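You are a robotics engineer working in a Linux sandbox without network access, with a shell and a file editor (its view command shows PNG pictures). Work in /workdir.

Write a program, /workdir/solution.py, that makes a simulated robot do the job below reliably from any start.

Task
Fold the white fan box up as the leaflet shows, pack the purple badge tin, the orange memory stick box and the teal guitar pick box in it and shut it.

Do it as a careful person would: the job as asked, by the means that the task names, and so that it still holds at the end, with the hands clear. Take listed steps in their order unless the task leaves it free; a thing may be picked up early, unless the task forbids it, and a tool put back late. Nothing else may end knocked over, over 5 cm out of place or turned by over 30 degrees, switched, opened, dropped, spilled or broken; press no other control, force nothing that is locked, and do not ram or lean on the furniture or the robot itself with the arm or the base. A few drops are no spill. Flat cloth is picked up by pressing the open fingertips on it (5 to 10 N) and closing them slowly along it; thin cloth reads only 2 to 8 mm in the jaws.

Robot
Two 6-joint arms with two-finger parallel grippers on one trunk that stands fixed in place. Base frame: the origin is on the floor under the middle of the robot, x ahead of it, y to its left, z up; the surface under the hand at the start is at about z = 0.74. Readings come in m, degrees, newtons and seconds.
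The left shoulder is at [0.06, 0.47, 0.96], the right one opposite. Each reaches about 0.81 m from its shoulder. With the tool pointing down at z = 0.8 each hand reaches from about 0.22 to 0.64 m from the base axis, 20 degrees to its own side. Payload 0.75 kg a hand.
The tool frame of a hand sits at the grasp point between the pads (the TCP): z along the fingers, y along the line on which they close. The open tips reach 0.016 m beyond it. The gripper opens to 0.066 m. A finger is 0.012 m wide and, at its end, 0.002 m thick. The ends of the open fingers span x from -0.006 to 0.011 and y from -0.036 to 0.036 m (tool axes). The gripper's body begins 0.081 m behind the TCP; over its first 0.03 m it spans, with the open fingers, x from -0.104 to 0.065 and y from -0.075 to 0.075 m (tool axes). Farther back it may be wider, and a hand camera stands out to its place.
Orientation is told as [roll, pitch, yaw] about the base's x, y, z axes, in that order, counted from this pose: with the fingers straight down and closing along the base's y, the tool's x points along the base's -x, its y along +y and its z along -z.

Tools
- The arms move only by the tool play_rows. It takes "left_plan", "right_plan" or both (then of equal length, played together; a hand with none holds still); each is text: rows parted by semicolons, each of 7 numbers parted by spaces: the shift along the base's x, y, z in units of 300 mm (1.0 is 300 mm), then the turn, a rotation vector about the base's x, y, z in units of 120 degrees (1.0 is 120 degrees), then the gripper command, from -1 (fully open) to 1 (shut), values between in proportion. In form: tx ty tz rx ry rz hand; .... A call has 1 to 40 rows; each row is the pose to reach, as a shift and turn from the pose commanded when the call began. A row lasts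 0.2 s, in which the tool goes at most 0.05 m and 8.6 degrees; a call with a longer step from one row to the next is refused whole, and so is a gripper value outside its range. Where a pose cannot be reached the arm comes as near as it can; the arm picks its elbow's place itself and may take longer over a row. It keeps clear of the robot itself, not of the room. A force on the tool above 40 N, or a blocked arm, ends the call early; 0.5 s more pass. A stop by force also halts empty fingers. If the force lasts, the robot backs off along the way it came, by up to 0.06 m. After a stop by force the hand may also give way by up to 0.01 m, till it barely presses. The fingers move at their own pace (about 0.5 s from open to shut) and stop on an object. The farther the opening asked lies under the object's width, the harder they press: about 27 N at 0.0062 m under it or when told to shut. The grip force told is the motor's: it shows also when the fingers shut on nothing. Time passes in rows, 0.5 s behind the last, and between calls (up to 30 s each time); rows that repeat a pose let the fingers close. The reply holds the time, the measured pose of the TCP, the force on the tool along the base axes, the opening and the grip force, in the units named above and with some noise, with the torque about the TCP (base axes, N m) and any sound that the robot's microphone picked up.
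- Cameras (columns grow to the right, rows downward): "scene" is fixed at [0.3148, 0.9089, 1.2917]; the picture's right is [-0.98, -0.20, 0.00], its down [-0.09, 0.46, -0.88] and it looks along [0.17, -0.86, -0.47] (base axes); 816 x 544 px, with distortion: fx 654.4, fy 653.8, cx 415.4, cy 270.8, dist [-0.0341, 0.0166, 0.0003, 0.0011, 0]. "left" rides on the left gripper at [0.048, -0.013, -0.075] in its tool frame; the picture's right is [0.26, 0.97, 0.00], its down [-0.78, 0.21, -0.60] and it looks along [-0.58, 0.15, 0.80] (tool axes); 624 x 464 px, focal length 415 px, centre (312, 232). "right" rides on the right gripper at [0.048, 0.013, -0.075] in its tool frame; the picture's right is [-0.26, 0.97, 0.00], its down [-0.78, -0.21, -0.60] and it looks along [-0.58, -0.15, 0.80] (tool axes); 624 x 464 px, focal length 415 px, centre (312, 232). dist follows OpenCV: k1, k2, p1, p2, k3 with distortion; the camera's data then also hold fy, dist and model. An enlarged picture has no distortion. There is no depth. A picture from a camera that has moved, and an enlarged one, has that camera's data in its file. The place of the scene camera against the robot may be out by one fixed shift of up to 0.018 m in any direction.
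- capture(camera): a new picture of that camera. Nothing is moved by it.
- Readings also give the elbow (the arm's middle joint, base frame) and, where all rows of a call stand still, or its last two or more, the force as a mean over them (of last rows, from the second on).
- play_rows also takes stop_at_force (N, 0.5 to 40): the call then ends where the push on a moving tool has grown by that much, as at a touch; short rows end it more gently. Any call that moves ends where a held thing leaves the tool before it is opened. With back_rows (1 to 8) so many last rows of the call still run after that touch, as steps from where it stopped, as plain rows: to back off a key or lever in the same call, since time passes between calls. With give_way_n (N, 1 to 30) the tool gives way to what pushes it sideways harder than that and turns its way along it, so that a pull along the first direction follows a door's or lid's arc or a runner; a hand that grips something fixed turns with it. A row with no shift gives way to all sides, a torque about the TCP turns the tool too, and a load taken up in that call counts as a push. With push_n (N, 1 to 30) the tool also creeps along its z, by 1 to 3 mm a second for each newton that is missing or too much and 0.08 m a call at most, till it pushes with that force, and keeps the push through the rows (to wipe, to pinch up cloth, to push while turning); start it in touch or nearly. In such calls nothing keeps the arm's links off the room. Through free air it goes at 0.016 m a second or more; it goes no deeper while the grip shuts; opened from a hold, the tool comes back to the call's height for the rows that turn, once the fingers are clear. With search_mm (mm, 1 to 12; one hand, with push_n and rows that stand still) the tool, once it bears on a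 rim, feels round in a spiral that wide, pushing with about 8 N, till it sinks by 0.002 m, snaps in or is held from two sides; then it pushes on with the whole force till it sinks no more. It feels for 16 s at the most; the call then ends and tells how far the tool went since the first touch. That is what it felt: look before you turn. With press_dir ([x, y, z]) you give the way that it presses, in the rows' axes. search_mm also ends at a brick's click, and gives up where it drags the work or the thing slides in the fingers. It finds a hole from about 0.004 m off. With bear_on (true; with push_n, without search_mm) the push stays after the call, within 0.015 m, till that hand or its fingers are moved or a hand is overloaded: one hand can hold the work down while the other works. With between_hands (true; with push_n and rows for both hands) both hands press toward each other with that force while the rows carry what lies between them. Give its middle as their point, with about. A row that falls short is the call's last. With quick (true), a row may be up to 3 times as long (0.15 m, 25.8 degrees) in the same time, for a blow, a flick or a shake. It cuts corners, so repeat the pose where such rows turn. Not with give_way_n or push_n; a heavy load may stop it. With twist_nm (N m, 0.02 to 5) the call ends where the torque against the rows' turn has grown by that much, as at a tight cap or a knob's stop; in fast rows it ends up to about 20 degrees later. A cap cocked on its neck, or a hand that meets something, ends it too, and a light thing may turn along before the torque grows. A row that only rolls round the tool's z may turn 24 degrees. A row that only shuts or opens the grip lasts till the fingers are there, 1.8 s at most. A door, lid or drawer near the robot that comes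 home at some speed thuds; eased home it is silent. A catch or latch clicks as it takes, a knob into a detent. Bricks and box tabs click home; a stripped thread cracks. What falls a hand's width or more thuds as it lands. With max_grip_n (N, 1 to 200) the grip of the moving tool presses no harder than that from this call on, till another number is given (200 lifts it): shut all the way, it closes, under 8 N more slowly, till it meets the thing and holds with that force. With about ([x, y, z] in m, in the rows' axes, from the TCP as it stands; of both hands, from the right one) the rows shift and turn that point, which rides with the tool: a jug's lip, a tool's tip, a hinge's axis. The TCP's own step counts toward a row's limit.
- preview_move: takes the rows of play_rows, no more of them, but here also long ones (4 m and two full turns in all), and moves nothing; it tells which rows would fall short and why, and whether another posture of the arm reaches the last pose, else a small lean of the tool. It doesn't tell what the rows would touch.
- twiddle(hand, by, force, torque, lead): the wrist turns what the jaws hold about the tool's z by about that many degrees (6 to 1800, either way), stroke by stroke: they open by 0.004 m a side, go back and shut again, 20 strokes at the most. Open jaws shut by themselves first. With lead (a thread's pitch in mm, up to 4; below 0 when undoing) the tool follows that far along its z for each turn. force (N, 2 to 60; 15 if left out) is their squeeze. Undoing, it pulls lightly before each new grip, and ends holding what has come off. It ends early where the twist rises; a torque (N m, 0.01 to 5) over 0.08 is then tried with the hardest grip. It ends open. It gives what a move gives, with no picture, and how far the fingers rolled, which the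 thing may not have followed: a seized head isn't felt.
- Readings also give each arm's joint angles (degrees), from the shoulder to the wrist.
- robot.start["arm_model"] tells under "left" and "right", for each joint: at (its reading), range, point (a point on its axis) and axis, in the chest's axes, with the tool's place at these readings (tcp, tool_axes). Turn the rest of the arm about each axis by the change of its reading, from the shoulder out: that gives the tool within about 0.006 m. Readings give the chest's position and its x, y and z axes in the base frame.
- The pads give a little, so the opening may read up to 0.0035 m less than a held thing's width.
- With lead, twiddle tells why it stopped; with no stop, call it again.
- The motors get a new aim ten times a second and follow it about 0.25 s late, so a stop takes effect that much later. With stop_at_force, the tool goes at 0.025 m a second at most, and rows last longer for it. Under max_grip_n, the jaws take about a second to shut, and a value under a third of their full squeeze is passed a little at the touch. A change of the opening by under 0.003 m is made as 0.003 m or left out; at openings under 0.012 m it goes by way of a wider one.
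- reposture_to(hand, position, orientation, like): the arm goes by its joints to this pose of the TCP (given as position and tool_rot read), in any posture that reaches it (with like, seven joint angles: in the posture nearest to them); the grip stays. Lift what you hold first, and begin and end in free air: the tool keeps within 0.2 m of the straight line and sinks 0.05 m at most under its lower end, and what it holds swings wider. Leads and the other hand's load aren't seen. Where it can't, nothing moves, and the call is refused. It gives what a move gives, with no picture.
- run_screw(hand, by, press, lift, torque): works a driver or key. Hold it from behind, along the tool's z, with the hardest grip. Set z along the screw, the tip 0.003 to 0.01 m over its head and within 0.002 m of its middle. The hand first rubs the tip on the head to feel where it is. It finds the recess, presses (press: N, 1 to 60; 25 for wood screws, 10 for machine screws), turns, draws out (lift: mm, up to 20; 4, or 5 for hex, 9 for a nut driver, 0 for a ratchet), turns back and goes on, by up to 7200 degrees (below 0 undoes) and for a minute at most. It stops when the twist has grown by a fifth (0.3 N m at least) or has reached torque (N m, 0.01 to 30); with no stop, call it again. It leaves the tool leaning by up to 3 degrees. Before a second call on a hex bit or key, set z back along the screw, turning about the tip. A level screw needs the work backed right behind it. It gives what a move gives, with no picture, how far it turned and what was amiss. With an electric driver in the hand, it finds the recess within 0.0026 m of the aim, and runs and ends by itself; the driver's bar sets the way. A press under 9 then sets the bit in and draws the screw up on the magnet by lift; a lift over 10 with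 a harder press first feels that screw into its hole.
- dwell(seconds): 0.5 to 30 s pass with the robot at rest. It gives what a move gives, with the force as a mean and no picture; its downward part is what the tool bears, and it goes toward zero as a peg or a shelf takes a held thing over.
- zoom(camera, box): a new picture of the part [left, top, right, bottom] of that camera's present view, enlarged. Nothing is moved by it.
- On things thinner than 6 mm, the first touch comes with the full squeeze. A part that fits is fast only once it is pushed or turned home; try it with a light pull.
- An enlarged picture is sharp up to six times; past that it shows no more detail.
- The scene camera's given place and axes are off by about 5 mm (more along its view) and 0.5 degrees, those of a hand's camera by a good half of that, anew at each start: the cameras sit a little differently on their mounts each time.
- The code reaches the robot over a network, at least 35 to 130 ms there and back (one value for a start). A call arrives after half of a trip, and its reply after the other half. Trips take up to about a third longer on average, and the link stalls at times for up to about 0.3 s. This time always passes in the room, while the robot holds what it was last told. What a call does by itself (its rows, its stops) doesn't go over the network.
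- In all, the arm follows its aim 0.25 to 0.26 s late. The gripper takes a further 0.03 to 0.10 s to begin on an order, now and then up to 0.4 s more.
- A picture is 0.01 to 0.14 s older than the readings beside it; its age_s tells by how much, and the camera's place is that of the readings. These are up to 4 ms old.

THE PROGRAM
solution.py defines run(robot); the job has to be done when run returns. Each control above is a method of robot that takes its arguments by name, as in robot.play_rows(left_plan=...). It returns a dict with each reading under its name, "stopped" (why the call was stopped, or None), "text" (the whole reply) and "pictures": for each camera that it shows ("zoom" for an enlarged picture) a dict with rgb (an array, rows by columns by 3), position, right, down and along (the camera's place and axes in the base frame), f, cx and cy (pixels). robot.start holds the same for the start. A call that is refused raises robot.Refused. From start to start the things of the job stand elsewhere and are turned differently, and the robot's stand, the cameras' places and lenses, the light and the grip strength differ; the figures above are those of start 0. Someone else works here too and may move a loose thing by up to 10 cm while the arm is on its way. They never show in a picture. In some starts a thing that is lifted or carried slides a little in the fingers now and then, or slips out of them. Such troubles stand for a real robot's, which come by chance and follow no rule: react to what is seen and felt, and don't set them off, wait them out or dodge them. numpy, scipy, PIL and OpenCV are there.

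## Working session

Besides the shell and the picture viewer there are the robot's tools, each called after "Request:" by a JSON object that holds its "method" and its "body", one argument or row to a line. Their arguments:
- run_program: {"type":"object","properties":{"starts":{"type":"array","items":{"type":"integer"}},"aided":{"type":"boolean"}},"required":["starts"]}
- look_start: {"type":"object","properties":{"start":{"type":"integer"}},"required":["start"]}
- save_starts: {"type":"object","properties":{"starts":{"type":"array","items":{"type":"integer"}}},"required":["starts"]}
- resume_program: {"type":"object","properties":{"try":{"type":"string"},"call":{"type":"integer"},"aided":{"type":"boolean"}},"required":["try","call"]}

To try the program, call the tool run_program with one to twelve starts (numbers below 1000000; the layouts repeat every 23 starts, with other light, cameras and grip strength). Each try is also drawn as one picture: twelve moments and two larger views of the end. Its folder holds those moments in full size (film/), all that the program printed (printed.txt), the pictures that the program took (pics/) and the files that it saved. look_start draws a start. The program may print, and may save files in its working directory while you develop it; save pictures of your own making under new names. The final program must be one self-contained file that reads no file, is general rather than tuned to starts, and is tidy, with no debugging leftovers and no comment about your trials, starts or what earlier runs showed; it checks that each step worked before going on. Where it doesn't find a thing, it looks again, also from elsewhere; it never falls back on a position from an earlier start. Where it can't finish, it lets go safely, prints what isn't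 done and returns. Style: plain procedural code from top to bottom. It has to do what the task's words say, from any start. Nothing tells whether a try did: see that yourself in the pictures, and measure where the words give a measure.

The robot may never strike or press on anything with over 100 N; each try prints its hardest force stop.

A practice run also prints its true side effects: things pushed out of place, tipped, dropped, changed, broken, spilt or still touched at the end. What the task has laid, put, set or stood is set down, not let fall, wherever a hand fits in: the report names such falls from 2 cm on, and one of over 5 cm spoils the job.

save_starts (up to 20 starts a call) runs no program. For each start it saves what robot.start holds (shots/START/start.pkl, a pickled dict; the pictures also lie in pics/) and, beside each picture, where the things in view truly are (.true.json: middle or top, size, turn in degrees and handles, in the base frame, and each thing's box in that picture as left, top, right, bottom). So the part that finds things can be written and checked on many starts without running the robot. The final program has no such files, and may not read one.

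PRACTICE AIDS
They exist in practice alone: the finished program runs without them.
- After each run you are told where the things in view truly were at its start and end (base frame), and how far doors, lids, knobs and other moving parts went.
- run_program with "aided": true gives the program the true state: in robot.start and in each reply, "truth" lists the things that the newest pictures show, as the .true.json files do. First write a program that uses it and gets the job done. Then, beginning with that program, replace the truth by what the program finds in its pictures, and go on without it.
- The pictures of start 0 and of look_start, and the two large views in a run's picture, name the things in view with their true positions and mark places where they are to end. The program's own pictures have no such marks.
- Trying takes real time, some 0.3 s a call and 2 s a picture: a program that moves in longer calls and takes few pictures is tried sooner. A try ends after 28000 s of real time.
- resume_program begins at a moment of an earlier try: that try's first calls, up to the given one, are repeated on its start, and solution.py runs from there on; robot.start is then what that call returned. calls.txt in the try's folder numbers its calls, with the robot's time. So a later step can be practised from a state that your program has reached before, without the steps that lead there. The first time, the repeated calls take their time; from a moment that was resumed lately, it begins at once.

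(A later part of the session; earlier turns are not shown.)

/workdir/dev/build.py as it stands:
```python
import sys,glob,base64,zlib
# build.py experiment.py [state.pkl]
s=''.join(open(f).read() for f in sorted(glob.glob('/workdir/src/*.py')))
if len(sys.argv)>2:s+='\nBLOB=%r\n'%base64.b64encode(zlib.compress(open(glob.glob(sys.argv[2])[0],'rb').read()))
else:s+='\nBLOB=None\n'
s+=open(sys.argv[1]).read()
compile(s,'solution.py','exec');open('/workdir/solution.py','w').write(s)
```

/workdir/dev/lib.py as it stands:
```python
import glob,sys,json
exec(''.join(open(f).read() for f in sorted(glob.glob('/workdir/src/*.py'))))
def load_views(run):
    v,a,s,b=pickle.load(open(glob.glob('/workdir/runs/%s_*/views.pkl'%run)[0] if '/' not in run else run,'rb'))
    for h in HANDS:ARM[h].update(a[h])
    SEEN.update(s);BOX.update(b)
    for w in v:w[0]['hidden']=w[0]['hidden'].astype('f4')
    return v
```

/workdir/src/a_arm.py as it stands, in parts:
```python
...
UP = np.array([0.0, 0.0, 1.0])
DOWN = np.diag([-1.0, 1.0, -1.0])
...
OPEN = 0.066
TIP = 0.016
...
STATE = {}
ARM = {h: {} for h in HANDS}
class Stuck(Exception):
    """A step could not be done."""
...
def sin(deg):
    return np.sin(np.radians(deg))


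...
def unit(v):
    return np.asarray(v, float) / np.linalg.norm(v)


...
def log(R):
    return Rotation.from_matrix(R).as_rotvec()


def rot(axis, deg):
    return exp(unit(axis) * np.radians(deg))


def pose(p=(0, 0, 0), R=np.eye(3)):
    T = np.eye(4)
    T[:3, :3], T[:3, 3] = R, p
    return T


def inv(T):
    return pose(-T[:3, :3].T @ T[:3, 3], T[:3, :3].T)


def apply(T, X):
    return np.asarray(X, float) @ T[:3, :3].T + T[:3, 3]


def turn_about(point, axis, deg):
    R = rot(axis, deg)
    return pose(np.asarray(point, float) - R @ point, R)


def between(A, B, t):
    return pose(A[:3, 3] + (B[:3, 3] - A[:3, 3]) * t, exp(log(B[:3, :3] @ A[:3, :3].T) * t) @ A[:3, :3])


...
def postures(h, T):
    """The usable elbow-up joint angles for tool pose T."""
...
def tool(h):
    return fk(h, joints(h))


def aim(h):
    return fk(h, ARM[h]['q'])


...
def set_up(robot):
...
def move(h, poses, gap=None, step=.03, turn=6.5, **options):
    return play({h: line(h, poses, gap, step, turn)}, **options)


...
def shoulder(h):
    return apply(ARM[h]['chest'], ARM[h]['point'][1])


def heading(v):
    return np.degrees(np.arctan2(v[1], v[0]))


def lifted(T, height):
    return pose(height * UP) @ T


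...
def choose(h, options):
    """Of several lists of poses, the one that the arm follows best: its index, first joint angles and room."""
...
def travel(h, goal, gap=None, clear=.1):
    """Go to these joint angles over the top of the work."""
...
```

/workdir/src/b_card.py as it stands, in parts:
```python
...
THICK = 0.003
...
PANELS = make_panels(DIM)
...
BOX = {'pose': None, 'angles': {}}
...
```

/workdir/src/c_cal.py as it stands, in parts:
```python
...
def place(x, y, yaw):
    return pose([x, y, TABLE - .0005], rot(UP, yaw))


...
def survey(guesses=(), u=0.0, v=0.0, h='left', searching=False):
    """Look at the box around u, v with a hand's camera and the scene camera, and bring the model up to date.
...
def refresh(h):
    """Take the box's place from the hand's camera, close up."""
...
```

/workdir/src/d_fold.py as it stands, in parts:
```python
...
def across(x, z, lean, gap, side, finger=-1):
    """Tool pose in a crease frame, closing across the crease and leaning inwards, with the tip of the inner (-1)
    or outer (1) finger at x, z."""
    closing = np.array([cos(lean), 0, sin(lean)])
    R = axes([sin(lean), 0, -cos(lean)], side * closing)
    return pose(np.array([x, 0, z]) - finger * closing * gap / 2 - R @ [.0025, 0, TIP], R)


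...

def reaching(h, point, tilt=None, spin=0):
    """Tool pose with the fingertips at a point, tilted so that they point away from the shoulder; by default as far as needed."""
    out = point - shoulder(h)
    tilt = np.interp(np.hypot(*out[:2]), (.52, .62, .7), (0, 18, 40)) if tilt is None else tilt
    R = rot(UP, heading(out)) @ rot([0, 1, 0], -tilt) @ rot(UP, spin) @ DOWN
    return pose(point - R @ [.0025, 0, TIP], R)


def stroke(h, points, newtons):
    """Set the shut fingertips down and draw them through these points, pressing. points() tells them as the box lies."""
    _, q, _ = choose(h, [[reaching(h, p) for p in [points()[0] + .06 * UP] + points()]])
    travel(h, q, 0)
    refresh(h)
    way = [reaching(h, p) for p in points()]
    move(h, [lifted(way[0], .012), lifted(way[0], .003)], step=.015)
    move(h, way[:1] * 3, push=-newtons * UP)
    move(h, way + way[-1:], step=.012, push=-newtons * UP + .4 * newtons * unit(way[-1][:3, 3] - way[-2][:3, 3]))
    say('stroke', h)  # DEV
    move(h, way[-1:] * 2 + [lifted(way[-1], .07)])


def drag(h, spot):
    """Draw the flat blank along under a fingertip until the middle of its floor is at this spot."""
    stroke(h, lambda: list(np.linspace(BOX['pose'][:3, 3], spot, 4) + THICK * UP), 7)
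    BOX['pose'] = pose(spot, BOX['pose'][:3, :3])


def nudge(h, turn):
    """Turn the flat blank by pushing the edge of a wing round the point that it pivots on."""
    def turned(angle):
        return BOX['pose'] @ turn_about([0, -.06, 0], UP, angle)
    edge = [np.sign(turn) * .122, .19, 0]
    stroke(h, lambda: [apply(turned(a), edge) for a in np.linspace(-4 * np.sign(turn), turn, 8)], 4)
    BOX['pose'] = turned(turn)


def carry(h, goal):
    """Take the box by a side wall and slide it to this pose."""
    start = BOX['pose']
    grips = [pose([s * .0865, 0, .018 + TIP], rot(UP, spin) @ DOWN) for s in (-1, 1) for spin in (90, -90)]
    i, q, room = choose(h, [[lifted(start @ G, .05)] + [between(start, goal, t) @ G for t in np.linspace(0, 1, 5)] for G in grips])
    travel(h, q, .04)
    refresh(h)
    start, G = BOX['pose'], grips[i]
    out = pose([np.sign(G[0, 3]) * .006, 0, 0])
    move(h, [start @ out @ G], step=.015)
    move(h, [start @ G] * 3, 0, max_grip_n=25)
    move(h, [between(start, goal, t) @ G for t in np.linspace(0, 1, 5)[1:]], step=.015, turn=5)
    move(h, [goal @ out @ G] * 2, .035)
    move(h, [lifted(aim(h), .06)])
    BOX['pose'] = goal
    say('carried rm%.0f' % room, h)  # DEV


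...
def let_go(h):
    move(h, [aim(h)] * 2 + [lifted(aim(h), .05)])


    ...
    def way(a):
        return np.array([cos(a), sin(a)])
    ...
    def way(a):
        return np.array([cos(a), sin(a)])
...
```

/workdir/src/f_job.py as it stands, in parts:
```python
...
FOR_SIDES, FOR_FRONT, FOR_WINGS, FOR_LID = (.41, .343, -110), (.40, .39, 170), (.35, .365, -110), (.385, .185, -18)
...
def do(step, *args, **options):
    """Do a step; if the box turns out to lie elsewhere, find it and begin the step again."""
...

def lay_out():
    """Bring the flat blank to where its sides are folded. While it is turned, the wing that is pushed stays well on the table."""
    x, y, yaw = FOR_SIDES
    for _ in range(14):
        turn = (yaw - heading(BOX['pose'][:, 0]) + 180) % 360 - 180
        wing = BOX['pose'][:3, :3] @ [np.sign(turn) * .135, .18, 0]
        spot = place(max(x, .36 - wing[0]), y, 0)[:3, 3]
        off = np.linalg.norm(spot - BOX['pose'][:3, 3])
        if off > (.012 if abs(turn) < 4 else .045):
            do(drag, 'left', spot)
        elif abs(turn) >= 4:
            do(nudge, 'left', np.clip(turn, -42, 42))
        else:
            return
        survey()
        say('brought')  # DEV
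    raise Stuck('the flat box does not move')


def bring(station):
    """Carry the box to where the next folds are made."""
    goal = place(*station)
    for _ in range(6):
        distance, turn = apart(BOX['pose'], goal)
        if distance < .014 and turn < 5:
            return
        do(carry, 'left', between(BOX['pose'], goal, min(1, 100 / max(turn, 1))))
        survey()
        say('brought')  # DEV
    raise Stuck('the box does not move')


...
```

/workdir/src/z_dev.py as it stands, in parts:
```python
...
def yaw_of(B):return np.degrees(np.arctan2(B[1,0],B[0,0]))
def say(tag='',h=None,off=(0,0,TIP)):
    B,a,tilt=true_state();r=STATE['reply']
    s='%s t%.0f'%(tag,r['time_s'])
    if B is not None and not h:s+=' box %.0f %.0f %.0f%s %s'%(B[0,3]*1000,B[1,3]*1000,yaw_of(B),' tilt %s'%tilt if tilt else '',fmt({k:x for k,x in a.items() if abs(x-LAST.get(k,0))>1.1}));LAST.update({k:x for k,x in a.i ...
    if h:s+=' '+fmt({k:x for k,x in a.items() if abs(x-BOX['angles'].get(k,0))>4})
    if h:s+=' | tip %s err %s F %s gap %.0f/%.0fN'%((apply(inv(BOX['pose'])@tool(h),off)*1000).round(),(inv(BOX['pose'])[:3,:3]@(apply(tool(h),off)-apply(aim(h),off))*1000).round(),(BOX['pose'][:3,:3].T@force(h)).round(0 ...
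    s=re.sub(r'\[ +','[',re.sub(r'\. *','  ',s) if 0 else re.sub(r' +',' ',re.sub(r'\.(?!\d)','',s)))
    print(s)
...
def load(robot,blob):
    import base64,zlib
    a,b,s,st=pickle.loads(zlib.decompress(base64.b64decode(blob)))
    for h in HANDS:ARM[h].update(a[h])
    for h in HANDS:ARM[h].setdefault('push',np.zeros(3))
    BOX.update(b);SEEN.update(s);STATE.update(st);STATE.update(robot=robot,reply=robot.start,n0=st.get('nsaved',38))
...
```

Request:
{"method": "resume_program", "body": {
  "try": "runs/065_start0",
  "call": 24,
  "aided": false
}}

```text
start 0: the program ran to its end; ended at 82 s after 15 calls; force stops 2, the hardest at 41 N; side effects: none; picture: runs/068_start0/film.png
truly, at the start (base frame, m): white fan box middle [0.459, 0.238, 0.741], turned -75.0 degrees; purple badge tin middle [0.434, -0.022, 0.758], turned -180.0 degrees; white fan box inside top [0.46, 0.238, 0.743], turned -75.0 degrees; orange memory stick box middle [0.399, -0.094, 0.757], turned 161.0 degrees; teal guitar pick box middle [0.397, -0.174, 0.757], turned 177.0 degrees; brown goods board middle [0.408, -0.096, 0.744], turned 168.0 degrees; white fan box inner wall middle [0.32, 0.201, 0.741], turned to 0.0 degrees (shut 90.0, open 0.0); white fan box wall top middle [0.345, 0.208, 0.741], turned to -0.0 degrees (shut 90.0, open 0.0); white fan box right front ear middle [0.395, 0.108, 0.741], turned to -0.0 degrees (shut 90.0, open 0.0); white fan box front wall middle [0.37, 0.214, 0.741], turned to -0.0 degrees (shut 90.0, open 0.0); white fan box right side middle [0.486, 0.132, 0.741], turned to 0.0 degrees (shut 90.0, open 0.0); white fan box left front ear middle [0.34, 0.319, 0.741], turned to -0.0 degrees (shut 90.0, open 0.0);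 white fan box left side middle [0.431, 0.343, 0.741], turned to 0.0 degrees (shut 90.0, open 0.0); white fan box right back ear middle [0.574, 0.156, 0.741], turned to 0.0 degrees (shut 90.0, open 0.0); white fan box back wall middle [0.547, 0.261, 0.741], turned to -0.0 degrees (shut 90.0, open 0.0); white fan box left back ear middle [0.519, 0.366, 0.741], turned to 0.0 degrees (shut 90.0, open 0.0)
truly, at the end (base frame, m): white fan box middle [0.412, 0.298, 0.742], turned -92.0 degrees; purple badge tin middle [0.434, -0.022, 0.758], turned -180.0 degrees; white fan box inside top [0.414, 0.298, 0.743], turned -92.0 degrees; orange memory stick box middle [0.399, -0.094, 0.757], turned 161.0 degrees; teal guitar pick box middle [0.397, -0.174, 0.757], turned 177.0 degrees; white fan box left lid wing middle [0.596, 0.391, 0.742], turned to -0.0 degrees (shut 90.0, open 0.0); white fan box left back ear middle [0.507, 0.404, 0.742], turned to 0.1 degrees (shut 90.0, open 0.0); white fan box lid middle [0.59, 0.293, 0.742], turned to -0.0 degrees (shut 90.0, open 0.0); white fan box lid flap middle [0.672, 0.29, 0.742], turned to 0.0 degrees (shut 90.0, open 0.0); white fan box back wall middle [0.504, 0.295, 0.742], turned to -0.0 degrees (shut 90.0, open 0.0); white fan box left side middle [0.415, 0.408, 0.742], turned to 0.0 degrees (shut 90.0, open 0.0); white fan box right lid wing middle [0.59, 0.194, 0.742], turned to 0.0 degrees (shut 90.0, open 0.0); white fan box right back ear middle [0.5, 0.187, 0.742], turned to 0.0 degrees (shut 90.0, open 0.0); white fan box left front ear middle [0.321, 0.41, 0.742], turned to 0.0 degrees (shut 90.0, open 0.0); white fan box right side middle [0.408, 0.189, 0.742], turned to 0.0 degrees (shut 90.0, open 0.0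); white fan box front wall middle [0.32, 0.301, 0.742], turned to -0.0 degrees (shut 90.0, open 0.0)
truly, parts that move: white fan box inner wall turns from 90 (shut) to 0 (open) degrees: 0 at the start, 0 to 0 on the way, 0 at the end; white fan box wall top turns from 90 (shut) to 0 (open) degrees: -0 at the start, -0 to -0 on the way, 0 at the end; white fan box right front ear turns from 90 (shut) to 0 (open) degrees: -0 at the start, -0 to -0 on the way, 0 at the end; white fan box front wall turns from 90 (shut) to 0 (open) degrees: -0 at the start, -0 to -0 on the way, -0 at the end; white fan box right side turns from 90 (shut) to 0 (open) degrees: 0 at the start, 0 to 0 on the way, 0 at the end; white fan box left front ear turns from 90 (shut) to 0 (open) degrees: -0 at the start, -0 to -0 on the way, 0 at the end; white fan box left side turns from 90 (shut) to 0 (open) degrees: 0 at the start, 0 to 0 on the way, 0 at the end; white fan box right back ear turns from 90 (shut) to 0 (open) degrees: 0 at the start, 0 to 0 on the way, 0 at the end
r0.97/1 stroke t69 | tip [-110 -26 3] err [0 -2 -0] F [6 4 7] gap 0/20N
  sv 0.93 0.93 [] 
11 [-4. 40. 77. -0. 63. -0.] [0.2, 0.1, 3.6] [0.07, 0.19, -0.01] [561.9  509.28 813.73]
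r1.00/1 5 [-4. 46. 78. -0. 56.  0.] [-1.5, -0.4, 2.6] [-0.05, 0.21, 0.0] [564.67 507.1  755.94]
3 [-4. 47. 78.  0. 56. -0.] [-9.2, -0.5, 14.2] [0.07, 0.11, -0.03] [564.63 507.42 755.  ]
ENDED stopped in row 5 (left hand): the force on the tool passed its limit at 41 N (the readings are from after the stop); the commanded pose is now the measured one
16 [-4. 48. 74. -0. 60. -0.] [7.5, 0.8, 4.7] [0.03, 0.21, -0.06] [567.78 506.78 755.2 ]
stroke t80 | tip [-139 185 -0] err [0 0 0] F [1 8 5] gap 0/0N
ENDED stopped in row 6 (left hand): the force on the tool passed its limit at 40 N (the readings are from after the stop); the commanded pose is now the measured one
10 [ 5. 51. 69. -0. 54. -0.] [-1.0, 0.1, -0.4] [0.06, -0.2, -0.04] [611.34 423.83 756.33]
time_s: 82.2
left_position: [0.6072, 0.4179, 0.7569]
left_tool_rot: [-1.9, -5.6, -2.0]
left_ft_force: [-1.0, 0.1, -0.4]
left_wrist_torque: [0.06, -0.2, -0.04]
left_finger_gap: 0.0
left_grip_force: 0.5
left_joint angles: [4.8, 50.6, 0.0, 69.2, 2.0, 54.6, 1.7]
left_elbow: [0.3291, 0.4471, 1.105]
right_position: [0.2987, -0.3509, 1.0512]
right_tool_rot: [0.1, -0.2, -0.1]
right_ft_force: [0.6, 0.1, 0.1]
right_wrist_torque: [0.0, 0.07, 0.03]
right_finger_gap: 0.066
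right_grip_force: 0.0
right_joint angles: [26.5, -17.5, 0.0, 110.0, 0.0, 87.4, 26.5]
right_elbow: [0.0301, -0.4849, 1.264]
left joints allow a turn about the tool's z of: [170.0, -170.0]
chest position: [0.0, -0.0, 0.96]
chest axes: [[1.0, -0.0001, 0.0], [0.0001, 1.0, 0.0], [0.0, 0.0, 1.0]]
stops so far: 2, the hardest at 41 N
stopped in row 6 (left hand): the force on the tool passed its limit at 40 N (the readings are from after the stop); the commanded pose is now the measured one
SAVED state call 39
```

```bash
cd /workdir && cat > dev/m2.py <<'E'
def main(robot):
    h='left'
    def tr(tag):
        r=STATE['reply'];print(tag,(apply(tool(h),[0,0,TIP])*1000).round(1),np.degrees(log(tool(h)[:3,:3]@aim(h)[:3,:3].T)).round(1),r['left_ft_force'])
    a,b=np.array([.52,.56,.7395]),np.array([.55,.46,.7395])
    for name,n,dz,step in (('4N',4,0,.012),('4N slow',4,0,.004),('0N',0,.001,.012),('2N',2,0,.012)):
        A,B=reaching(h,a+dz*UP),reaching(h,b+dz*UP)
        travel(h,postures(h,lifted(A,.04))[0],0,.04)
        move(h,[lifted(A,.012),lifted(A,.003)],step=.012);move(h,[A]*3,push=-n*UP);tr(name)
        for t in (.33,.66,1):
            ok=move(h,[between(A,B,t)],step=step,push=-n*UP);tr('  ')
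            if not ok:break
        move(h,[lifted(aim(h),.04)])
E
python3 dev/build.py dev/m2.py 'runs/065_*/s0.pkl'
```

```text
(no output)
```

Request:
{"method": "resume_program", "body": {
  "try": "runs/065_start0",
  "call": 24,
  "aided": false
}}

```text
start 0: the program ran to its end; ended at 101 s after 28 calls; force stops 0; side effects: none; picture: runs/069_start0/film.png
truly, at the start (base frame, m): white fan box middle [0.459, 0.238, 0.741], turned -75.0 degrees; purple badge tin middle [0.434, -0.022, 0.758], turned -180.0 degrees; white fan box inside top [0.46, 0.238, 0.743], turned -75.0 degrees; orange memory stick box middle [0.399, -0.094, 0.757], turned 161.0 degrees; teal guitar pick box middle [0.397, -0.174, 0.757], turned 177.0 degrees; brown goods board middle [0.408, -0.096, 0.744], turned 168.0 degrees; white fan box inner wall middle [0.32, 0.201, 0.741], turned to 0.0 degrees (shut 90.0, open 0.0); white fan box wall top middle [0.345, 0.208, 0.741], turned to -0.0 degrees (shut 90.0, open 0.0); white fan box right front ear middle [0.395, 0.108, 0.741], turned to -0.0 degrees (shut 90.0, open 0.0); white fan box front wall middle [0.37, 0.214, 0.741], turned to -0.0 degrees (shut 90.0, open 0.0); white fan box right side middle [0.486, 0.132, 0.741], turned to 0.0 degrees (shut 90.0, open 0.0); white fan box left front ear middle [0.34, 0.319, 0.741], turned to -0.0 degrees (shut 90.0, open 0.0); white fan box left side middle [0.431, 0.343, 0.741], turned to 0.0 degrees (shut 90.0, open 0.0); white fan box right back ear middle [0.574, 0.156, 0.741], turned to 0.0 degrees (shut 90.0, open 0.0); white fan box back wall middle [0.547, 0.261, 0.741], turned to -0.0 degrees (shut 90.0, open 0.0); white fan box left back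 ear middle [0.519, 0.366, 0.741], turned to 0.0 degrees (shut 90.0, open 0.0)
truly, at the end (base frame, m): white fan box middle [0.459, 0.238, 0.741], turned -75.0 degrees; purple badge tin middle [0.434, -0.022, 0.758], turned -180.0 degrees; white fan box inside top [0.46, 0.238, 0.743], turned -75.0 degrees; orange memory stick box middle [0.399, -0.094, 0.757], turned 161.0 degrees; teal guitar pick box middle [0.397, -0.174, 0.757], turned 177.0 degrees; white fan box left back ear middle [0.519, 0.366, 0.741], turned to 0.0 degrees (shut 90.0, open 0.0); white fan box left lid wing middle [0.608, 0.379, 0.741], turned to 0.0 degrees (shut 90.0, open 0.0); white fan box left side middle [0.431, 0.343, 0.741], turned to 0.0 degrees (shut 90.0, open 0.0); white fan box lid middle [0.631, 0.283, 0.741], turned to 0.0 degrees (shut 90.0, open 0.0); white fan box back wall middle [0.547, 0.261, 0.741], turned to -0.0 degrees (shut 90.0, open 0.0); white fan box lid flap middle [0.71, 0.304, 0.741], turned to 0.0 degrees (shut 90.0, open 0.0); white fan box left front ear middle [0.34, 0.319, 0.741], turned to -0.0 degrees (shut 90.0, open 0.0); white fan box right lid wing middle [0.659, 0.188, 0.741], turned to 0.0 degrees (shut 90.0, open 0.0); white fan box front wall middle [0.37, 0.214, 0.741], turned to -0.0 degrees (shut 90.0, open 0.0); white fan box right back ear middle [0.574, 0.156, 0.741], turned to 0.0 degrees (shut 90.0, open 0.0); white fan box wall top middle [0.345, 0.208, 0.741], turned to -0.0 degrees (shut 90.0, open 0.0)
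truly, parts that move: white fan box inner wall turns from 90 (shut) to 0 (open) degrees: 0 at the start, 0 to 0 on the way, 0 at the end; white fan box wall top turns from 90 (shut) to 0 (open) degrees: -0 at the start, -0 to -0 on the way, -0 at the end; white fan box right front ear turns from 90 (shut) to 0 (open) degrees: -0 at the start, -0 to -0 on the way, -0 at the end; white fan box front wall turns from 90 (shut) to 0 (open) degrees: -0 at the start, -0 to -0 on the way, -0 at the end; white fan box right side turns from 90 (shut) to 0 (open) degrees: 0 at the start, 0 to 0 on the way, 0 at the end; white fan box left front ear turns from 90 (shut) to 0 (open) degrees: -0 at the start, -0 to -0 on the way, -0 at the end; white fan box left side turns from 90 (shut) to 0 (open) degrees: 0 at the start, 0 to 0 on the way, 0 at the end; white fan box right back ear turns from 90 (shut) to 0 (open) degrees: 0 at the start, 0 to 0 on the way, 0 at the end
4N [522.7 560.  739.5] [0.  0.1 0.2] [3.1, 0.3, -0.4]
   [523.7 559.  738.8] [0.6 1.2 3.4] [-17.3, 7.6, 17.8]
   [527.5 554.3 739. ] [1.4 1.9 5.7] [-21.0, 12.5, 21.0]
   [544.2 524.2 739.1] [1.4 1.7 5.7] [-16.2, 13.8, 14.0]
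4N slow [519.7 561.4 738.8] [-0.   0.3 -0. ] [-11.1, -0.5, 13.2]
   [519.9 561.6 738.9] [0.6 1.6 3.3] [-18.2, 7.0, 16.6]
   [528.3 551.1 739.1] [1.2 1.6 5.5] [-20.8, 13.1, 22.5]
   [544.1 517.2 739. ] [1.3 1.5 5.2] [-16.5, 13.6, 19.0]
0N [520.4 560.2 739. ] [-0.   0.4 -0.3] [-7.6, -1.5, 5.9]
   [529.9 531.7 739.1] [-0.   0.1  0.4] [-7.3, 0.3, 3.2]
   [542.1 493.1 739.5] [-0.   0.1 -0.5] [-8.2, 0.1, 2.5]
   [552.2 469.9 739.4] [0.3 0.3 0.8] [-7.6, 2.0, 2.5]
2N [520.9 561.1 739.1] [0.  0.1 0.1] [5.9, 2.8, 2.6]
   [523.3 559.  739. ] [0.7 1.4 3.3] [-17.4, 7.2, 14.7]
   [535.1 533.6 739.4] [1.3 1.  3.7] [-11.7, 8.7, 12.3]
   [550.7 490.5 739.4] [0.9 0.7 2.5] [-9.2, 7.5, 8.8]
SAVED state call 52
```

```bash
cd /workdir && python3 - <<'E'
p='src/d_fold.py';s=open(p).read()
s=s.replace('''    move(h, [lifted(way[0], .012), lifted(way[0], .003)], step=.015)
    move(h, way[:1] * 3, push=-newtons * UP)
    move(h, way + way[-1:], step=.012, push=-newtons * UP + .4 * newtons * unit(way[-1][:3, 3] - way[-2][:3, 3]))
    say('stroke', h)  # DEV
    move(h, way[-1:] * 2 + [lifted(way[-1], .07)])
''','''    move(h, [lifted(way[0], .012), lifted(way[0], .003)], step=.015)
    move(h, way[:1] * 3, push=-newtons * UP)
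    say('down', h)  # DEV
    move(h, way + way[-1:], step=.012, push=-newtons * UP + .4 * newtons * unit(way[-1][:3, 3] - way[-2][:3, 3]))
    say('stroke', h)  # DEV
    let_go(h)
''').replace("edge = [np.sign(turn) * .122, .19, 0]","edge = [np.sign(turn) * .122, .19, .001]").replace("turn, 8)], 4)","turn, 8)], 0)")
open(p,'w').write(s)
E
cat > dev/m2.py <<'E'
def main(robot):
    for t in (40,40,-40,-40):
        nudge('left',t);b=BOX['pose'];survey();say('n');print((inv(b)@BOX['pose'])[:2,3]*1000,yaw_of(inv(b)@BOX['pose']))
        if t>0:drag('left',place(.45,.33,0)[:3,3]);survey()
    lay_out()
E
python3 dev/build.py dev/m2.py 'runs/065_*/s0.pkl'
```

```text
(no output)
```

Request:
{"method": "resume_program", "body": {
  "try": "runs/065_start0",
  "call": 24,
  "aided": true
}}

```text
start 0: the program crashed; ended at 377 s after 246 calls; force stops 12, the hardest at 55 N; side effects: none; picture: runs/070_start0/film.png
truly, at the start (base frame, m): white fan box middle [0.459, 0.238, 0.741], turned -75.0 degrees; purple badge tin middle [0.434, -0.022, 0.758], turned -180.0 degrees; white fan box inside top [0.46, 0.238, 0.743], turned -75.0 degrees; orange memory stick box middle [0.399, -0.094, 0.757], turned 161.0 degrees; teal guitar pick box middle [0.397, -0.174, 0.757], turned 177.0 degrees; brown goods board middle [0.408, -0.096, 0.744], turned 168.0 degrees; white fan box inner wall middle [0.32, 0.201, 0.741], turned to 0.0 degrees (shut 90.0, open 0.0); white fan box wall top middle [0.345, 0.208, 0.741], turned to -0.0 degrees (shut 90.0, open 0.0); white fan box right front ear middle [0.395, 0.108, 0.741], turned to -0.0 degrees (shut 90.0, open 0.0); white fan box front wall middle [0.37, 0.214, 0.741], turned to -0.0 degrees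 (shut 90.0, open 0.0); white fan box right side middle [0.486, 0.132, 0.741], turned to 0.0 degrees (shut 90.0, open 0.0); white fan box left front ear middle [0.34, 0.319, 0.741], turned to -0.0 degrees (shut 90.0, open 0.0); white fan box left side middle [0.431, 0.343, 0.741], turned to 0.0 degrees (shut 90.0, open 0.0); white fan box right back ear middle [0.574, 0.156, 0.741], turned to 0.0 degrees (shut 90.0, open 0.0); white fan box back wall middle [0.547, 0.261, 0.741], turned to -0.0 degrees (shut 90.0, open 0.0); white fan box left back ear middle [0.519, 0.366, 0.741], turned to 0.0 degrees (shut 90.0, open 0.0)
truly, at the end (base frame, m): white fan box middle [0.413, 0.271, 0.742], turned -104.0 degrees; purple badge tin middle [0.434, -0.022, 0.758], turned -180.0 degrees; white fan box inside top [0.415, 0.271, 0.743], turned -104.0 degrees; orange memory stick box middle [0.399, -0.094, 0.757], turned 161.0 degrees; teal guitar pick box middle [0.397, -0.174, 0.757], turned 177.0 degrees; white fan box front wall middle [0.324, 0.293, 0.742], turned to -0.0 degrees (shut 90.0, open 0.0); white fan box wall top middle [0.299, 0.3, 0.742], turned to 0.0 degrees (shut 90.0, open 0.0); white fan box inner wall middle [0.274, 0.306, 0.742], turned to 0.0 degrees (shut 90.0, open 0.0); white fan box left front ear middle [0.348, 0.4, 0.742], turned to 0.0 degrees (shut 90.0, open 0.0); white fan box right front ear middle [0.295, 0.188, 0.742], turned to 0.0 degrees (shut 90.0, open 0.0); white fan box left side middle [0.44, 0.377, 0.742], turned to 0.0 degrees (shut 90.0, open 0.0); white fan box right side middle [0.387, 0.165, 0.742], turned to 0.0 degrees (shut 90.0, open 0.0); white fan box back wall middle [0.502, 0.249, 0.742], turned to 0.0 degrees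 (shut 90.0, open 0.0); white fan box left back ear middle [0.528, 0.355, 0.742], turned to 0.1 degrees (shut 90.0, open 0.0); white fan box right back ear middle [0.475, 0.143, 0.742], turned to 0.0 degrees (shut 90.0, open 0.0); white fan box lid middle [0.586, 0.228, 0.742], turned to -0.0 degrees (shut 90.0, open 0.0)
truly, parts that move: white fan box inner wall turns from 90 (shut) to 0 (open) degrees: 0 at the start, 0 to 0 on the way, 0 at the end; white fan box wall top turns from 90 (shut) to 0 (open) degrees: -0 at the start, -0 to -0 on the way, 0 at the end; white fan box right front ear turns from 90 (shut) to 0 (open) degrees: -0 at the start, -0 to -0 on the way, 0 at the end; white fan box front wall turns from 90 (shut) to 0 (open) degrees: -0 at the start, -0 to -0 on the way, -0 at the end; white fan box right side turns from 90 (shut) to 0 (open) degrees: 0 at the start, 0 to 0 on the way, 0 at the end; white fan box left front ear turns from 90 (shut) to 0 (open) degrees: -0 at the start, -0 to -0 on the way, 0 at the end; white fan box left side turns from 90 (shut) to 0 (open) degrees: 0 at the start, 0 to 0 on the way, 0 at the end; white fan box right back ear turns from 90 (shut) to 0 (open) degrees: 0 at the start, 0 to 0 on the way, 0 at the end
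 -16 
r0.97/2 down t259 | tip [-138 182 -0] err [-2 0 -1] F [-8 -2 8] gap 0/21N
ENDED stopped in row 6 (left hand): the force on the tool passed its limit a
stroke t261 | tip [-122 190 -0] err [0 0 0] F [2 -0 6] gap 0/0N
LOST 0.03
  sv 0.83 0.84 []  |pe 4 6 0.6
brought t268 box 470 319 -16 
r0.97/2 down t276 | tip [-138 181 -0] err [-1 -1 -1] F [-1 -1 4] gap 0/20N
ENDED stopped in row 11 (left hand): the force on the tool passed its limit 
stroke t278 | tip [-67 217 -0] err [0 0 0] F [-0 2 8] gap 10/0N
LOST 0.04
  sv 0.84 0.85 []  |pe 3 9 0.7
brought t286 box 490 312 -27 
r0.00/0 down t293 | tip [2 -0 3] err [-1 -0 -0] F [1 -2 10] gap 0/21N
stroke t296 | tip [-88 -16 3] err [-2 0 0] F [8 2 5] gap 0/21N
  sv 0.85 0.85 []  |pe 3 7 0.5
brought t299 box 414 336 -32 
r0.96/1 down t305 | tip [-138 181 -0] err [-1 -2 -1] F [-4 -5 5] gap 0/22N
ENDED stopped in row 6 (left hand): the force on the tool passed its limit a
stroke t307 | tip [-126 188 -0] err [0 0 0] F [0 2 7] gap 0/0N
LOST 0.03
  sv 0.87 0.87 []  |pe 2 8 0.3
brought t315 box 414 336 -32 
r1.00/0 down t322 | tip [-138 182 0] err [-0 -1 -1] F [-3 -3 3] gap 0/21N
ENDED stopped in row 6 (left hand): the force on the tool passed its limit a
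stroke t324 | tip [-128 189 -0] err [0 0 0] F [2 1 7] gap 0/0N
LOST 0.03
  sv 0.87 0.87 []  |pe 2 7 0.3
brought t331 box 414 336 -32 
r1.00/0 down t339 | tip [-138 183 -0] err [-1 -0 -1] F [-3 -4 4] gap 0/21N
stroke t344 | tip [74 215 0] err [-5 7 -1] F [-8 -3 5] gap 0/21N
  sv 0.90 0.89 []  |pe -3 5 0.6
brought t348 box 457 287 -69 
r0.96/3 down t354 | tip [2 1 3] err [-0 -1 -0] F [-3 -3 20] gap 0/22N
stroke t357 | tip [-65 -31 3] err [-0 -2 0] F [7 4 6] gap 0/21N
  sv 0.93 0.93 []  |pe -3 7 1.0
brought t360 box 410 333 -72 
r1.00/1 down t367 | tip [-139 183 -0] err [-1 -0 -1] F [1 4 -3] gap 0/19N
stroke t372 | tip [60 218 3] err [-4 5 1] F [-4 -4 4] gap 0/19N
  sv 0.80 0.87 []  |pe -7 5 0.8
brought t377 box 413 271 -104 
SAVED state call 270
Traceback (most recent call last):
  File "solution.py", line 1465, in run
    try:main(robot)
        ~~~~^^^^^^^
  File "solution.py", line 1486, in main
    lay_out()
    ~~~~~~~^^
  File "solution.py", line 1336, in lay_out
    raise Stuck('the flat box does not move')
<run_path>.Stuck: the flat box does not move
```

```bash
cd /workdir && python3 - <<'E'
p='src/d_fold.py';s=open(p).read()
old=s[s.index('def reaching(h'):s.index('def carry(h, goal):')]
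new='''def tilt_for(h, point):
    """How far the fingers have to point away from the shoulder to reach a place on the table."""
    return np.interp(np.hypot(*(point - shoulder(h))[:2]), (.53, .62, .7), (0, 18, 40))


def reaching(h, point, tilt=None, spin=0):
    """Tool pose with the fingertips at a point, tilted so that they point away from the shoulder."""
    R = rot(UP, heading(point - shoulder(h))) @ rot([0, 1, 0], -(tilt_for(h, point) if tilt is None else tilt)) @ rot(UP, spin) @ DOWN
    return pose(point - R @ [.0025, 0, TIP], R)


def drag(h, spot):
    """Draw the flat blank along under the fingertips until the middle of its floor is at this spot."""
    way = [reaching(h, p + THICK * UP) for p in np.linspace(BOX['pose'][:3, 3], spot, 4)]
    _, q, _ = choose(h, [[lifted(way[0], .05)] + way])
    travel(h, q, 0)
    move(h, [lifted(way[0], .012), lifted(way[0], .003)], step=.015)
    move(h, way[:1] * 3 + way + way[-1:], step=.015, push=-7 * UP + 3 * unit(spot - BOX['pose'][:3, 3]))
    let_go(h)
    BOX['pose'] = pose(spot, BOX['pose'][:3, :3])


def nudged(turn):
    """Where the flat blank gets to when it is turned by a push on a wing."""
    return BOX['pose'] @ turn_about([0, -.105, 0], UP, turn)


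def nudge(h, turn):
    """Turn the flat blank by pushing a wing's edge with the pad of one finger, just clear of the table."""
    s = np.sign(turn)

    def at(angle, side):
        edge = nudged(angle) @ pose([s * .1192, .19, .001], rot(UP, 90 - 90 * s))
        tilt = tilt_for(h, edge[:3, 3]) * edge[:3, 1] @ unit(edge[:3, 3] - shoulder(h))
        return edge @ pose([0, 0, .005 * abs(sin(tilt))], rot([1, 0, 0], tilt)) @ across(0, 0, -8, OPEN, side, 1)
    angles = np.linspace(-3 * s, turn + s, 8)
    i, q, _ = choose(h, [[lifted(at(angles[0], side), .06)] + [at(a, side) for a in angles] for side in (1, -1)])
    travel(h, q, OPEN)
    refresh(h)
    way = [at(a, (1, -1)[i]) for a in angles]
    move(h, [lifted(way[0], .012), lifted(way[0], .004)] + way[:1] * 2 + way + way[-1:], step=.012)
    say('nudge', h)  # DEV
    move(h, [way[-1] @ pose([0, (1, -1)[i] * .006, -.004]), lifted(way[-1], .06)])
    BOX['pose'] = nudged(turn)


'''
s=s.replace(old,new)
open(p,'w').write(s)
p='src/f_job.py';s=open(p).read()
old=s[s.index('def lay_out('):s.index('def bring(')]
new='''def lay_out():
    """Bring the flat blank to where its sides are folded. While it is turned, the wing that is pushed stays well on the table."""
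    goal = place(*FOR_SIDES)
    for _ in range(16):
        turn = np.clip((FOR_SIDES[2] - heading(BOX['pose'][:, 0]) + 180) % 360 - 180, -62, 62)
        turn *= abs(turn) > 4
        spot = goal[:3, 3] + BOX['pose'][:3, 3] - nudged(turn)[:3, 3]
        spot[0] = max(spot[0], .35 - BOX['pose'][0, :2] @ [np.sign(turn) * .135, .18])
        if np.linalg.norm(spot - BOX['pose'][:3, 3]) > (.04 if turn else .012):
            drag('left', spot)
        elif turn:
            do(nudge, 'left', turn)
        else:
            return
        survey()
        say('brought')  # DEV
    raise Stuck('the flat box does not move')


'''
s=s.replace(old,new)
open(p,'w').write(s)
E
cat > dev/m2.py <<'E'
def main(robot):
    for t in (45,40):
        nudge('left',t);b=BOX['pose'];survey();say('n');print((inv(b)@BOX['pose'])[:2,3]*1000,yaw_of(inv(b)@BOX['pose']))
        if t>0:drag('left',place(.45,.28,0)[:3,3]);survey()
    lay_out()
E
python3 dev/build.py dev/m2.py 'runs/065_*/s0.pkl'
```

```text
(no output)
```

Request:
{"method": "resume_program", "body": {
  "try": "runs/065_start0",
  "call": 24,
  "aided": true
}}

```text
start 0: the program crashed; ended at 60 s after 0 calls; force stops 0; side effects: none; picture: runs/071_start0/film.png
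truly, at the start (base frame, m): white fan box middle [0.459, 0.238, 0.741], turned -75.0 degrees; purple badge tin middle [0.434, -0.022, 0.758], turned -180.0 degrees; white fan box inside top [0.46, 0.238, 0.743], turned -75.0 degrees; orange memory stick box middle [0.399, -0.094, 0.757], turned 161.0 degrees; teal guitar pick box middle [0.397, -0.174, 0.757], turned 177.0 degrees; brown goods board middle [0.408, -0.096, 0.744], turned 168.0 degrees; white fan box inner wall middle [0.32, 0.201, 0.741], turned to 0.0 degrees (shut 90.0, open 0.0); white fan box wall top middle [0.345, 0.208, 0.741], turned to -0.0 degrees (shut 90.0, open 0.0); white fan box right front ear middle [0.395, 0.108, 0.741], turned to -0.0 degrees (shut 90.0, open 0.0); white fan box front wall middle [0.37, 0.214, 0.741], turned to -0.0 degrees (shut 90.0, open 0.0); white fan box right side middle [0.486, 0.132, 0.741], turned to 0.0 degrees (shut 90.0, open 0.0); white fan box left front ear middle [0.34, 0.319, 0.741], turned to -0.0 degrees (shut 90.0, open 0.0); white fan box left side middle [0.431, 0.343, 0.741], turned to 0.0 degrees (shut 90.0, open 0.0); white fan box right back ear middle [0.574, 0.156, 0.741], turned to 0.0 degrees (shut 90.0, open 0.0); white fan box back wall middle [0.547, 0.261, 0.741], turned to -0.0 degrees (shut 90.0, open 0.0); white fan box left back ear middle [0.519, 0.366, 0.741], turned to 0.0 degrees (shut 90.0, open 0.0)
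truly, at the end (base frame, m): white fan box middle [0.459, 0.238, 0.741], turned -75.0 degrees; purple badge tin middle [0.434, -0.022, 0.758], turned -180.0 degrees; white fan box inside top [0.46, 0.238, 0.743], turned -75.0 degrees; orange memory stick box middle [0.399, -0.094, 0.757], turned 161.0 degrees; teal guitar pick box middle [0.397, -0.174, 0.757], turned 177.0 degrees; white fan box left front ear middle [0.34, 0.319, 0.741], turned to -0.0 degrees (shut 90.0, open 0.0); white fan box left side middle [0.431, 0.343, 0.741], turned to 0.0 degrees (shut 90.0, open 0.0); white fan box inner wall middle [0.32, 0.201, 0.741], turned to 0.0 degrees (shut 90.0, open 0.0); white fan box wall top middle [0.345, 0.208, 0.741], turned to -0.0 degrees (shut 90.0, open 0.0); white fan box front wall middle [0.37, 0.214, 0.741], turned to -0.0 degrees (shut 90.0, open 0.0); white fan box left back ear middle [0.519, 0.366, 0.741], turned to 0.0 degrees (shut 90.0, open 0.0); white fan box right front ear middle [0.395, 0.108, 0.741], turned to -0.0 degrees (shut 90.0, open 0.0); white fan box back wall middle [0.547, 0.261, 0.741], turned to -0.0 degrees (shut 90.0, open 0.0); brown goods board middle [0.408, -0.096, 0.744], turned 168.0 degrees; white fan box right side middle [0.486, 0.132, 0.741], turned to 0.0 degrees (shut 90.0, open 0.0); white fan box left lid wing middle [0.608, 0.379, 0.741], turned to 0.0 degrees (shut 90.0, open 0.0)
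truly, parts that move: white fan box inner wall turns from 90 (shut) to 0 (open) degrees: 0 at the start, 0 to 0 on the way, 0 at the end; white fan box wall top turns from 90 (shut) to 0 (open) degrees: -0 at the start, -0 to -0 on the way, -0 at the end; white fan box right front ear turns from 90 (shut) to 0 (open) degrees: -0 at the start, -0 to -0 on the way, -0 at the end; white fan box front wall turns from 90 (shut) to 0 (open) degrees: -0 at the start, -0 to -0 on the way, -0 at the end; white fan box right side turns from 90 (shut) to 0 (open) degrees: 0 at the start, 0 to 0 on the way, 0 at the end; white fan box left front ear turns from 90 (shut) to 0 (open) degrees: -0 at the start, -0 to -0 on the way, -0 at the end; white fan box left side turns from 90 (shut) to 0 (open) degrees: 0 at the start, 0 to 0 on the way, 0 at the end; white fan box right back ear turns from 90 (shut) to 0 (open) degrees: 0 at the start, 0 to 0 on the way, 0 at the end
SAVED state call 24
Traceback (most recent call last):
  File "solution.py", line 1474, in run
    try:main(robot)
        ~~~~^^^^^^^
  File "solution.py", line 1493, in main
    nudge('left',t);b=BOX['pose'];survey();say('n');print((inv(b)@BOX['pose'])[:2,3]*1000,yaw_of(inv(b)@BOX['pose']))
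    ~~~~~^^^^^^^^^^
  File "solution.py", line 1061, in nudge
    i, q, _ = choose(h, [[lifted(at(angles[0], side), .06)] + [at(a, side) for a in angles] for side in (1, -1)])
              ~~~~~~^^^^^^^^^^^^^^^^^^^^^^^^^^^^^^^^^^^^^^^^^^^^^^^^^^^^^^^^^^^^^^^^^^^^^^^^^^^^^^^^^^^^^^^^^^^^^
  File "solution.py", line 362, in choose
    raise Stuck('the %s arm does not reach' % h)
<run_path>.Stuck: the left arm does not reach
```

```bash
cd /workdir && cat > dev/dry.py <<'E'
exec(open('/workdir/dev/lib.py').read())
class R0:start=pickle.load(open('/workdir/shots/0/start.pkl','rb'))
set_up(R0)
def play(plans,push=(0,0,0),**k):
    for h,p in plans.items():ARM[h].update(q=p[-1][0],gap=p[-1][1])
    return True
def joints(h):return ARM[h]['q']
def opening(h):return ARM[h]['gap']
def refresh(h,*a,**k):pass
def survey(*a,**k):pass
def say(*a,**k):pass
def grip(h,g,**k):ARM[h]['gap']=g
def settle(*a,**k):pass
_choose=choose
def choose(h,o):
    r=_choose(h,o);ROOMS.append(round(r[2]));return r
ROOMS=[]
E
cat > dev/t.py <<'E'
exec(open('/workdir/dev/dry.py').read())
def survey(*a,**k):print('(%.0f %.0f %.0f)'%(*(BOX['pose'][:2,3]*1000),yaw_of(BOX['pose'])),end=' ')
for yaw in (-130,-118,-100,-75,-50,-30,-10,10,25):
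  for x,y in ((.32,.09),(.53,.09),(.53,.3)):
    BOX.update(pose=place(x,y,yaw),angles=dict.fromkeys(PANELS,0.));ROOMS.clear()
    try:lay_out()
    except Stuck as e:print(e,end='')
    print(ROOMS)
E
python3 dev/t.py
```

```text
(392 311 -130) (410 343 -110) [25, 10]
(392 311 -130) (410 343 -110) [9, 10]
(392 311 -130) (410 343 -110) [19, 10]
(404 330 -118) (410 343 -110) [25, 10]
(404 330 -118) (410 343 -110) [9, 10]
(404 330 -118) (410 343 -110) [19, 10]
(415 361 -100) (410 343 -110) [25, 10]
(415 361 -100) (410 343 -110) [9, 10]
(415 361 -100) (410 343 -110) [19, 10]
(413 406 -75) (410 343 -110) [25, 10]
(413 406 -75) (410 343 -110) [9, 10]
(413 406 -75) (410 343 -110) [19, 10]
(392 446 -50) (410 343 -110) [24, 10]
(392 446 -50) (410 343 -110) [9, 10]
(392 446 -50) (410 343 -110) [19, 10]
(377 438 -30) (429 343 -92) (423 311 -110) (410 343 -110) [23, 11, 9, 25]
(377 438 -30) (429 343 -92) (423 311 -110) (410 343 -110) [9, 11, 9, 25]
(377 438 -30) (429 343 -92) (423 311 -110) (410 343 -110) [19, 11, 9, 25]
(452 414 -10) (533 343 -72) (411 411 -72) (410 343 -110) [25, 6, 20, 10]
(452 414 -10) (533 343 -72) (411 411 -72) (410 343 -110) [9, 6, 20, 10]
(452 414 -10) (533 343 -72) (411 411 -72) (410 343 -110) [19, 6, 20, 10]
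(514 382 10) (615 343 -52) (394 444 -52) (410 343 -110) [24, 1, 11, 10]
(514 382 10) (615 343 -52) (394 444 -52) (410 343 -110) [9, 1, 11, 10]
(514 382 10) (615 343 -52) (394 444 -52) (410 343 -110) [19, 1, 11, 10]
(548 354 25) (656 343 -37) (369 443 -37) (410 343 -99) (405 324 -110) (410 343 -110) [18, -3, 8, 12, 10, 25]
(548 354 25) (656 343 -37) (369 443 -37) (410 343 -99) (405 324 -110) (410 343 -110) [9, -3, 8, 12, 10, 25]
(548 354 25) (656 343 -37) (369 443 -37) (410 343 -99) (405 324 -110) (410 343 -110) [18, -3, 8, 12, 10, 25]
```

```bash
cd /workdir && sed -i 's/- 180, -62, 62)/- 180, -45, 45)/; s/max(spot\[0\], .35 - BOX/max(spot[0], .33 - BOX/; s/(.04 if turn else .012)/(.025 if turn else .012)/' src/f_job.py && python3 dev/t.py | awk 'NR%3==0' && cat > dev/m2.py <<'E'
def main(robot):
    for t in (45,40):
        drag('left',place(.39,.33,0)[:3,3]);survey()
        nudge('left',t);b=BOX['pose'];survey();say('n');print((inv(b)@BOX['pose'])[:2,3]*1000,yaw_of(inv(b)@BOX['pose']))
    lay_out()
E
python3 dev/build.py dev/m2.py 'runs/065_*/s0.pkl'
```

```text
(392 311 -130) (410 343 -110) [19, 10]
(404 330 -118) (410 343 -110) [19, 10]
(415 361 -100) (410 343 -110) [19, 10]
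(413 406 -75) (410 343 -110) [19, 10]
(386 420 -50) (410 343 -95) (416 370 -95) (410 343 -110) [19, 12, 25, 10]
(361 407 -30) (410 343 -75) (413 406 -75) (410 343 -110) [19, 17, 25, 10]
(432 386 -10) (499 343 -55) (393 421 -55) (410 343 -100) (405 325 -110) (410 343 -110) [19, 13, 25, 11, 10, 25]
(494 360 10) (573 343 -35) (367 411 -35) (410 343 -80) (415 397 -80) (410 343 -110) [19, 10, 14, 15, 25, 10]
(528 339 25) (609 343 -20) (395 397 -20) (455 343 -65) (406 423 -65) (410 343 -110) [19, 11, 11, 14, 25, 10]
```

Request:
{"method": "resume_program", "body": {
  "try": "runs/065_start0",
  "call": 24,
  "aided": true
}}

```text
start 0: the program crashed; ended at 344 s after 198 calls; force stops 22, the hardest at 55 N; side effects: none; picture: runs/072_start0/film.png
truly, at the start (base frame, m): white fan box middle [0.459, 0.238, 0.741], turned -75.0 degrees; purple badge tin middle [0.434, -0.022, 0.758], turned -180.0 degrees; white fan box inside top [0.46, 0.238, 0.743], turned -75.0 degrees; orange memory stick box middle [0.399, -0.094, 0.757], turned 161.0 degrees; teal guitar pick box middle [0.397, -0.174, 0.757], turned 177.0 degrees; brown goods board middle [0.408, -0.096, 0.744], turned 168.0 degrees; white fan box inner wall middle [0.32, 0.201, 0.741], turned to 0.0 degrees (shut 90.0, open 0.0); white fan box wall top middle [0.345, 0.208, 0.741], turned to -0.0 degrees (shut 90.0, open 0.0); white fan box right front ear middle [0.395, 0.108, 0.741], turned to -0.0 degrees (shut 90.0, open 0.0); white fan box front wall middle [0.37, 0.214, 0.741], turned to -0.0 degrees (shut 90.0, open 0.0); white fan box right side middle [0.486, 0.132, 0.741], turned to 0.0 degrees (shut 90.0, open 0.0); white fan box left front ear middle [0.34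, 0.319, 0.741], turned to -0.0 degrees (shut 90.0, open 0.0); white fan box left side middle [0.431, 0.343, 0.741], turned to 0.0 degrees (shut 90.0, open 0.0); white fan box right back ear middle [0.574, 0.156, 0.741], turned to 0.0 degrees (shut 90.0, open 0.0); white fan box back wall middle [0.547, 0.261, 0.741], turned to -0.0 degrees (shut 90.0, open 0.0); white fan box left back ear middle [0.519, 0.366, 0.741], turned to 0.0 degrees (shut 90.0, open 0.0)
truly, at the end (base frame, m): white fan box middle [0.46, 0.369, 0.742], turned -8.0 degrees; purple badge tin middle [0.434, -0.022, 0.758], turned -180.0 degrees; white fan box inside top [0.46, 0.371, 0.743], turned -8.0 degrees; orange memory stick box middle [0.399, -0.094, 0.757], turned 161.0 degrees; teal guitar pick box middle [0.397, -0.174, 0.757], turned 177.0 degrees; white fan box wall top middle [0.444, 0.252, 0.742], turned to 0.0 degrees (shut 90.0, open 0.0); white fan box front wall middle [0.447, 0.278, 0.741], turned to 0.0 degrees (shut 90.0, open 0.0); white fan box inner wall middle [0.44, 0.227, 0.742], turned to 0.0 degrees (shut 90.0, open 0.0); white fan box right front ear middle [0.555, 0.261, 0.742], turned to 0.0 degrees (shut 90.0, open 0.0); white fan box left front ear middle [0.339, 0.29, 0.742], turned to 0.0 degrees (shut 90.0, open 0.0); white fan box right side middle [0.568, 0.354, 0.742], turned to 0.0 degrees (shut 90.0, open 0.0); white fan box left side middle [0.352, 0.384, 0.742], turned to 0.0 degrees (shut 90.0, open 0.0); white fan box back wall middle [0.473, 0.46, 0.742], turned to -0.0 degrees (shut 90.0, open 0.0); white fan box right back ear middle [0.58, 0.444, 0.742], turned to 0.1 degrees (shut 90.0, open 0.0); white fan box left back ear middle [0.365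, 0.474, 0.742], turned to 0.1 degrees (shut 90.0, open 0.0); white fan box lid middle [0.485, 0.545, 0.742], turned to 0.0 degrees (shut 90.0, open 0.0)
truly, parts that move: white fan box inner wall turns from 90 (shut) to 0 (open) degrees: 0 at the start, 0 to 0 on the way, 0 at the end; white fan box wall top turns from 90 (shut) to 0 (open) degrees: -0 at the start, -0 to -0 on the way, 0 at the end; white fan box right front ear turns from 90 (shut) to 0 (open) degrees: -0 at the start, -0 to -0 on the way, 0 at the end; white fan box front wall turns from 90 (shut) to 0 (open) degrees: -0 at the start, -0 to -0 on the way, 0 at the end; white fan box right side turns from 90 (shut) to 0 (open) degrees: 0 at the start, 0 to 0.1 on the way, 0 at the end; white fan box left front ear turns from 90 (shut) to 0 (open) degrees: -0 at the start, -0 to -0 on the way, 0 at the end; white fan box left side turns from 90 (shut) to 0 (open) degrees: 0 at the start, 0 to 0 on the way, 0 at the end; white fan box right back ear turns from 90 (shut) to 0 (open) degrees: 0 at the start, 0 to 0.1 on the way, 0.1 at the end
79 0.79 []  |pe 6 7 0.5
brought t224 box 510 348 2 
  sv 0.82 0.81 []  |pe 6 6 0.5
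brought t236 box 472 362 0 
r1.00/1 ENDED stopped in row 12 (left hand): the force on the tool passed its limit 
nudge t244 | tip [-104 187 3] err [0 0 0] F [-1 0 10] gap 66/1N
ENDED stopped in row 3 (left hand): the force on the tool passed its limit a
LOST 0.01
  sv 0.78 0.78 []  |pe 6 5 0.9
brought t252 box 474 362 -1 
r1.00/2 ENDED stopped in row 13 (left hand): the force on the tool passed its limit 
nudge t260 | tip [-105 186 3] err [0 0 0] F [0 0 8] gap 66/2N
ENDED stopped in row 3 (left hand): the force on the tool passed its limit a
LOST 0.01
  sv 0.82 0.81 []  |pe 6 4 0.7
brought t268 box 476 361 -2 
r1.00/2 ENDED stopped in row 13 (left hand): the force on the tool passed its limit 
nudge t276 | tip [-105 187 2] err [0 0 0] F [-1 -0 10] gap 66/1N
ENDED stopped in row 4 (left hand): the force on the tool passed its limit a
LOST 0.01
  sv 0.81 0.81 []  |pe 6 6 1.0
brought t284 box 480 359 -4 
  sv 0.81 0.81 []  |pe 5 6 0.6
brought t295 box 453 371 -5 
r1.00/0 ENDED stopped in row 12 (left hand): the force on the tool passed its limit 
nudge t303 | tip [-104 186 2] err [0 0 0] F [-0 0 9] gap 66/0N
ENDED stopped in row 3 (left hand): the force on the tool passed its limit a
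LOST 0.01
  sv 0.79 0.78 []  |pe 6 5 0.7
brought t311 box 453 371 -5 
r1.00/2 ENDED stopped in row 13 (left hand): the force on the tool passed its limit 
nudge t319 | tip [-103 187 2] err [0 0 0] F [-0 1 7] gap 66/0N
ENDED stopped in row 3 (left hand): the force on the tool passed its limit a
LOST 0.02
  sv 0.80 0.80 []  |pe 6 5 0.4
brought t327 box 456 370 -6 
r1.00/2 ENDED stopped in row 13 (left hand): the force on the tool passed its limit 
nudge t335 | tip [-102 187 2] err [0 0 0] F [1 -0 9] gap 66/1N
ENDED stopped in row 3 (left hand): the force on the tool passed its limit a
LOST 0.01
  sv 0.78 0.78 []  |pe 6 6 0.9
brought t343 box 460 369 -8 
SAVED state call 222
Traceback (most recent call last):
  File "solution.py", line 1474, in run
    try:main(robot)
        ~~~~^^^^^^^
  File "solution.py", line 1495, in main
    lay_out()
    ~~~~~~~^^
  File "solution.py", line 1345, in lay_out
    raise Stuck('the flat box does not move')
<run_path>.Stuck: the flat box does not move
```

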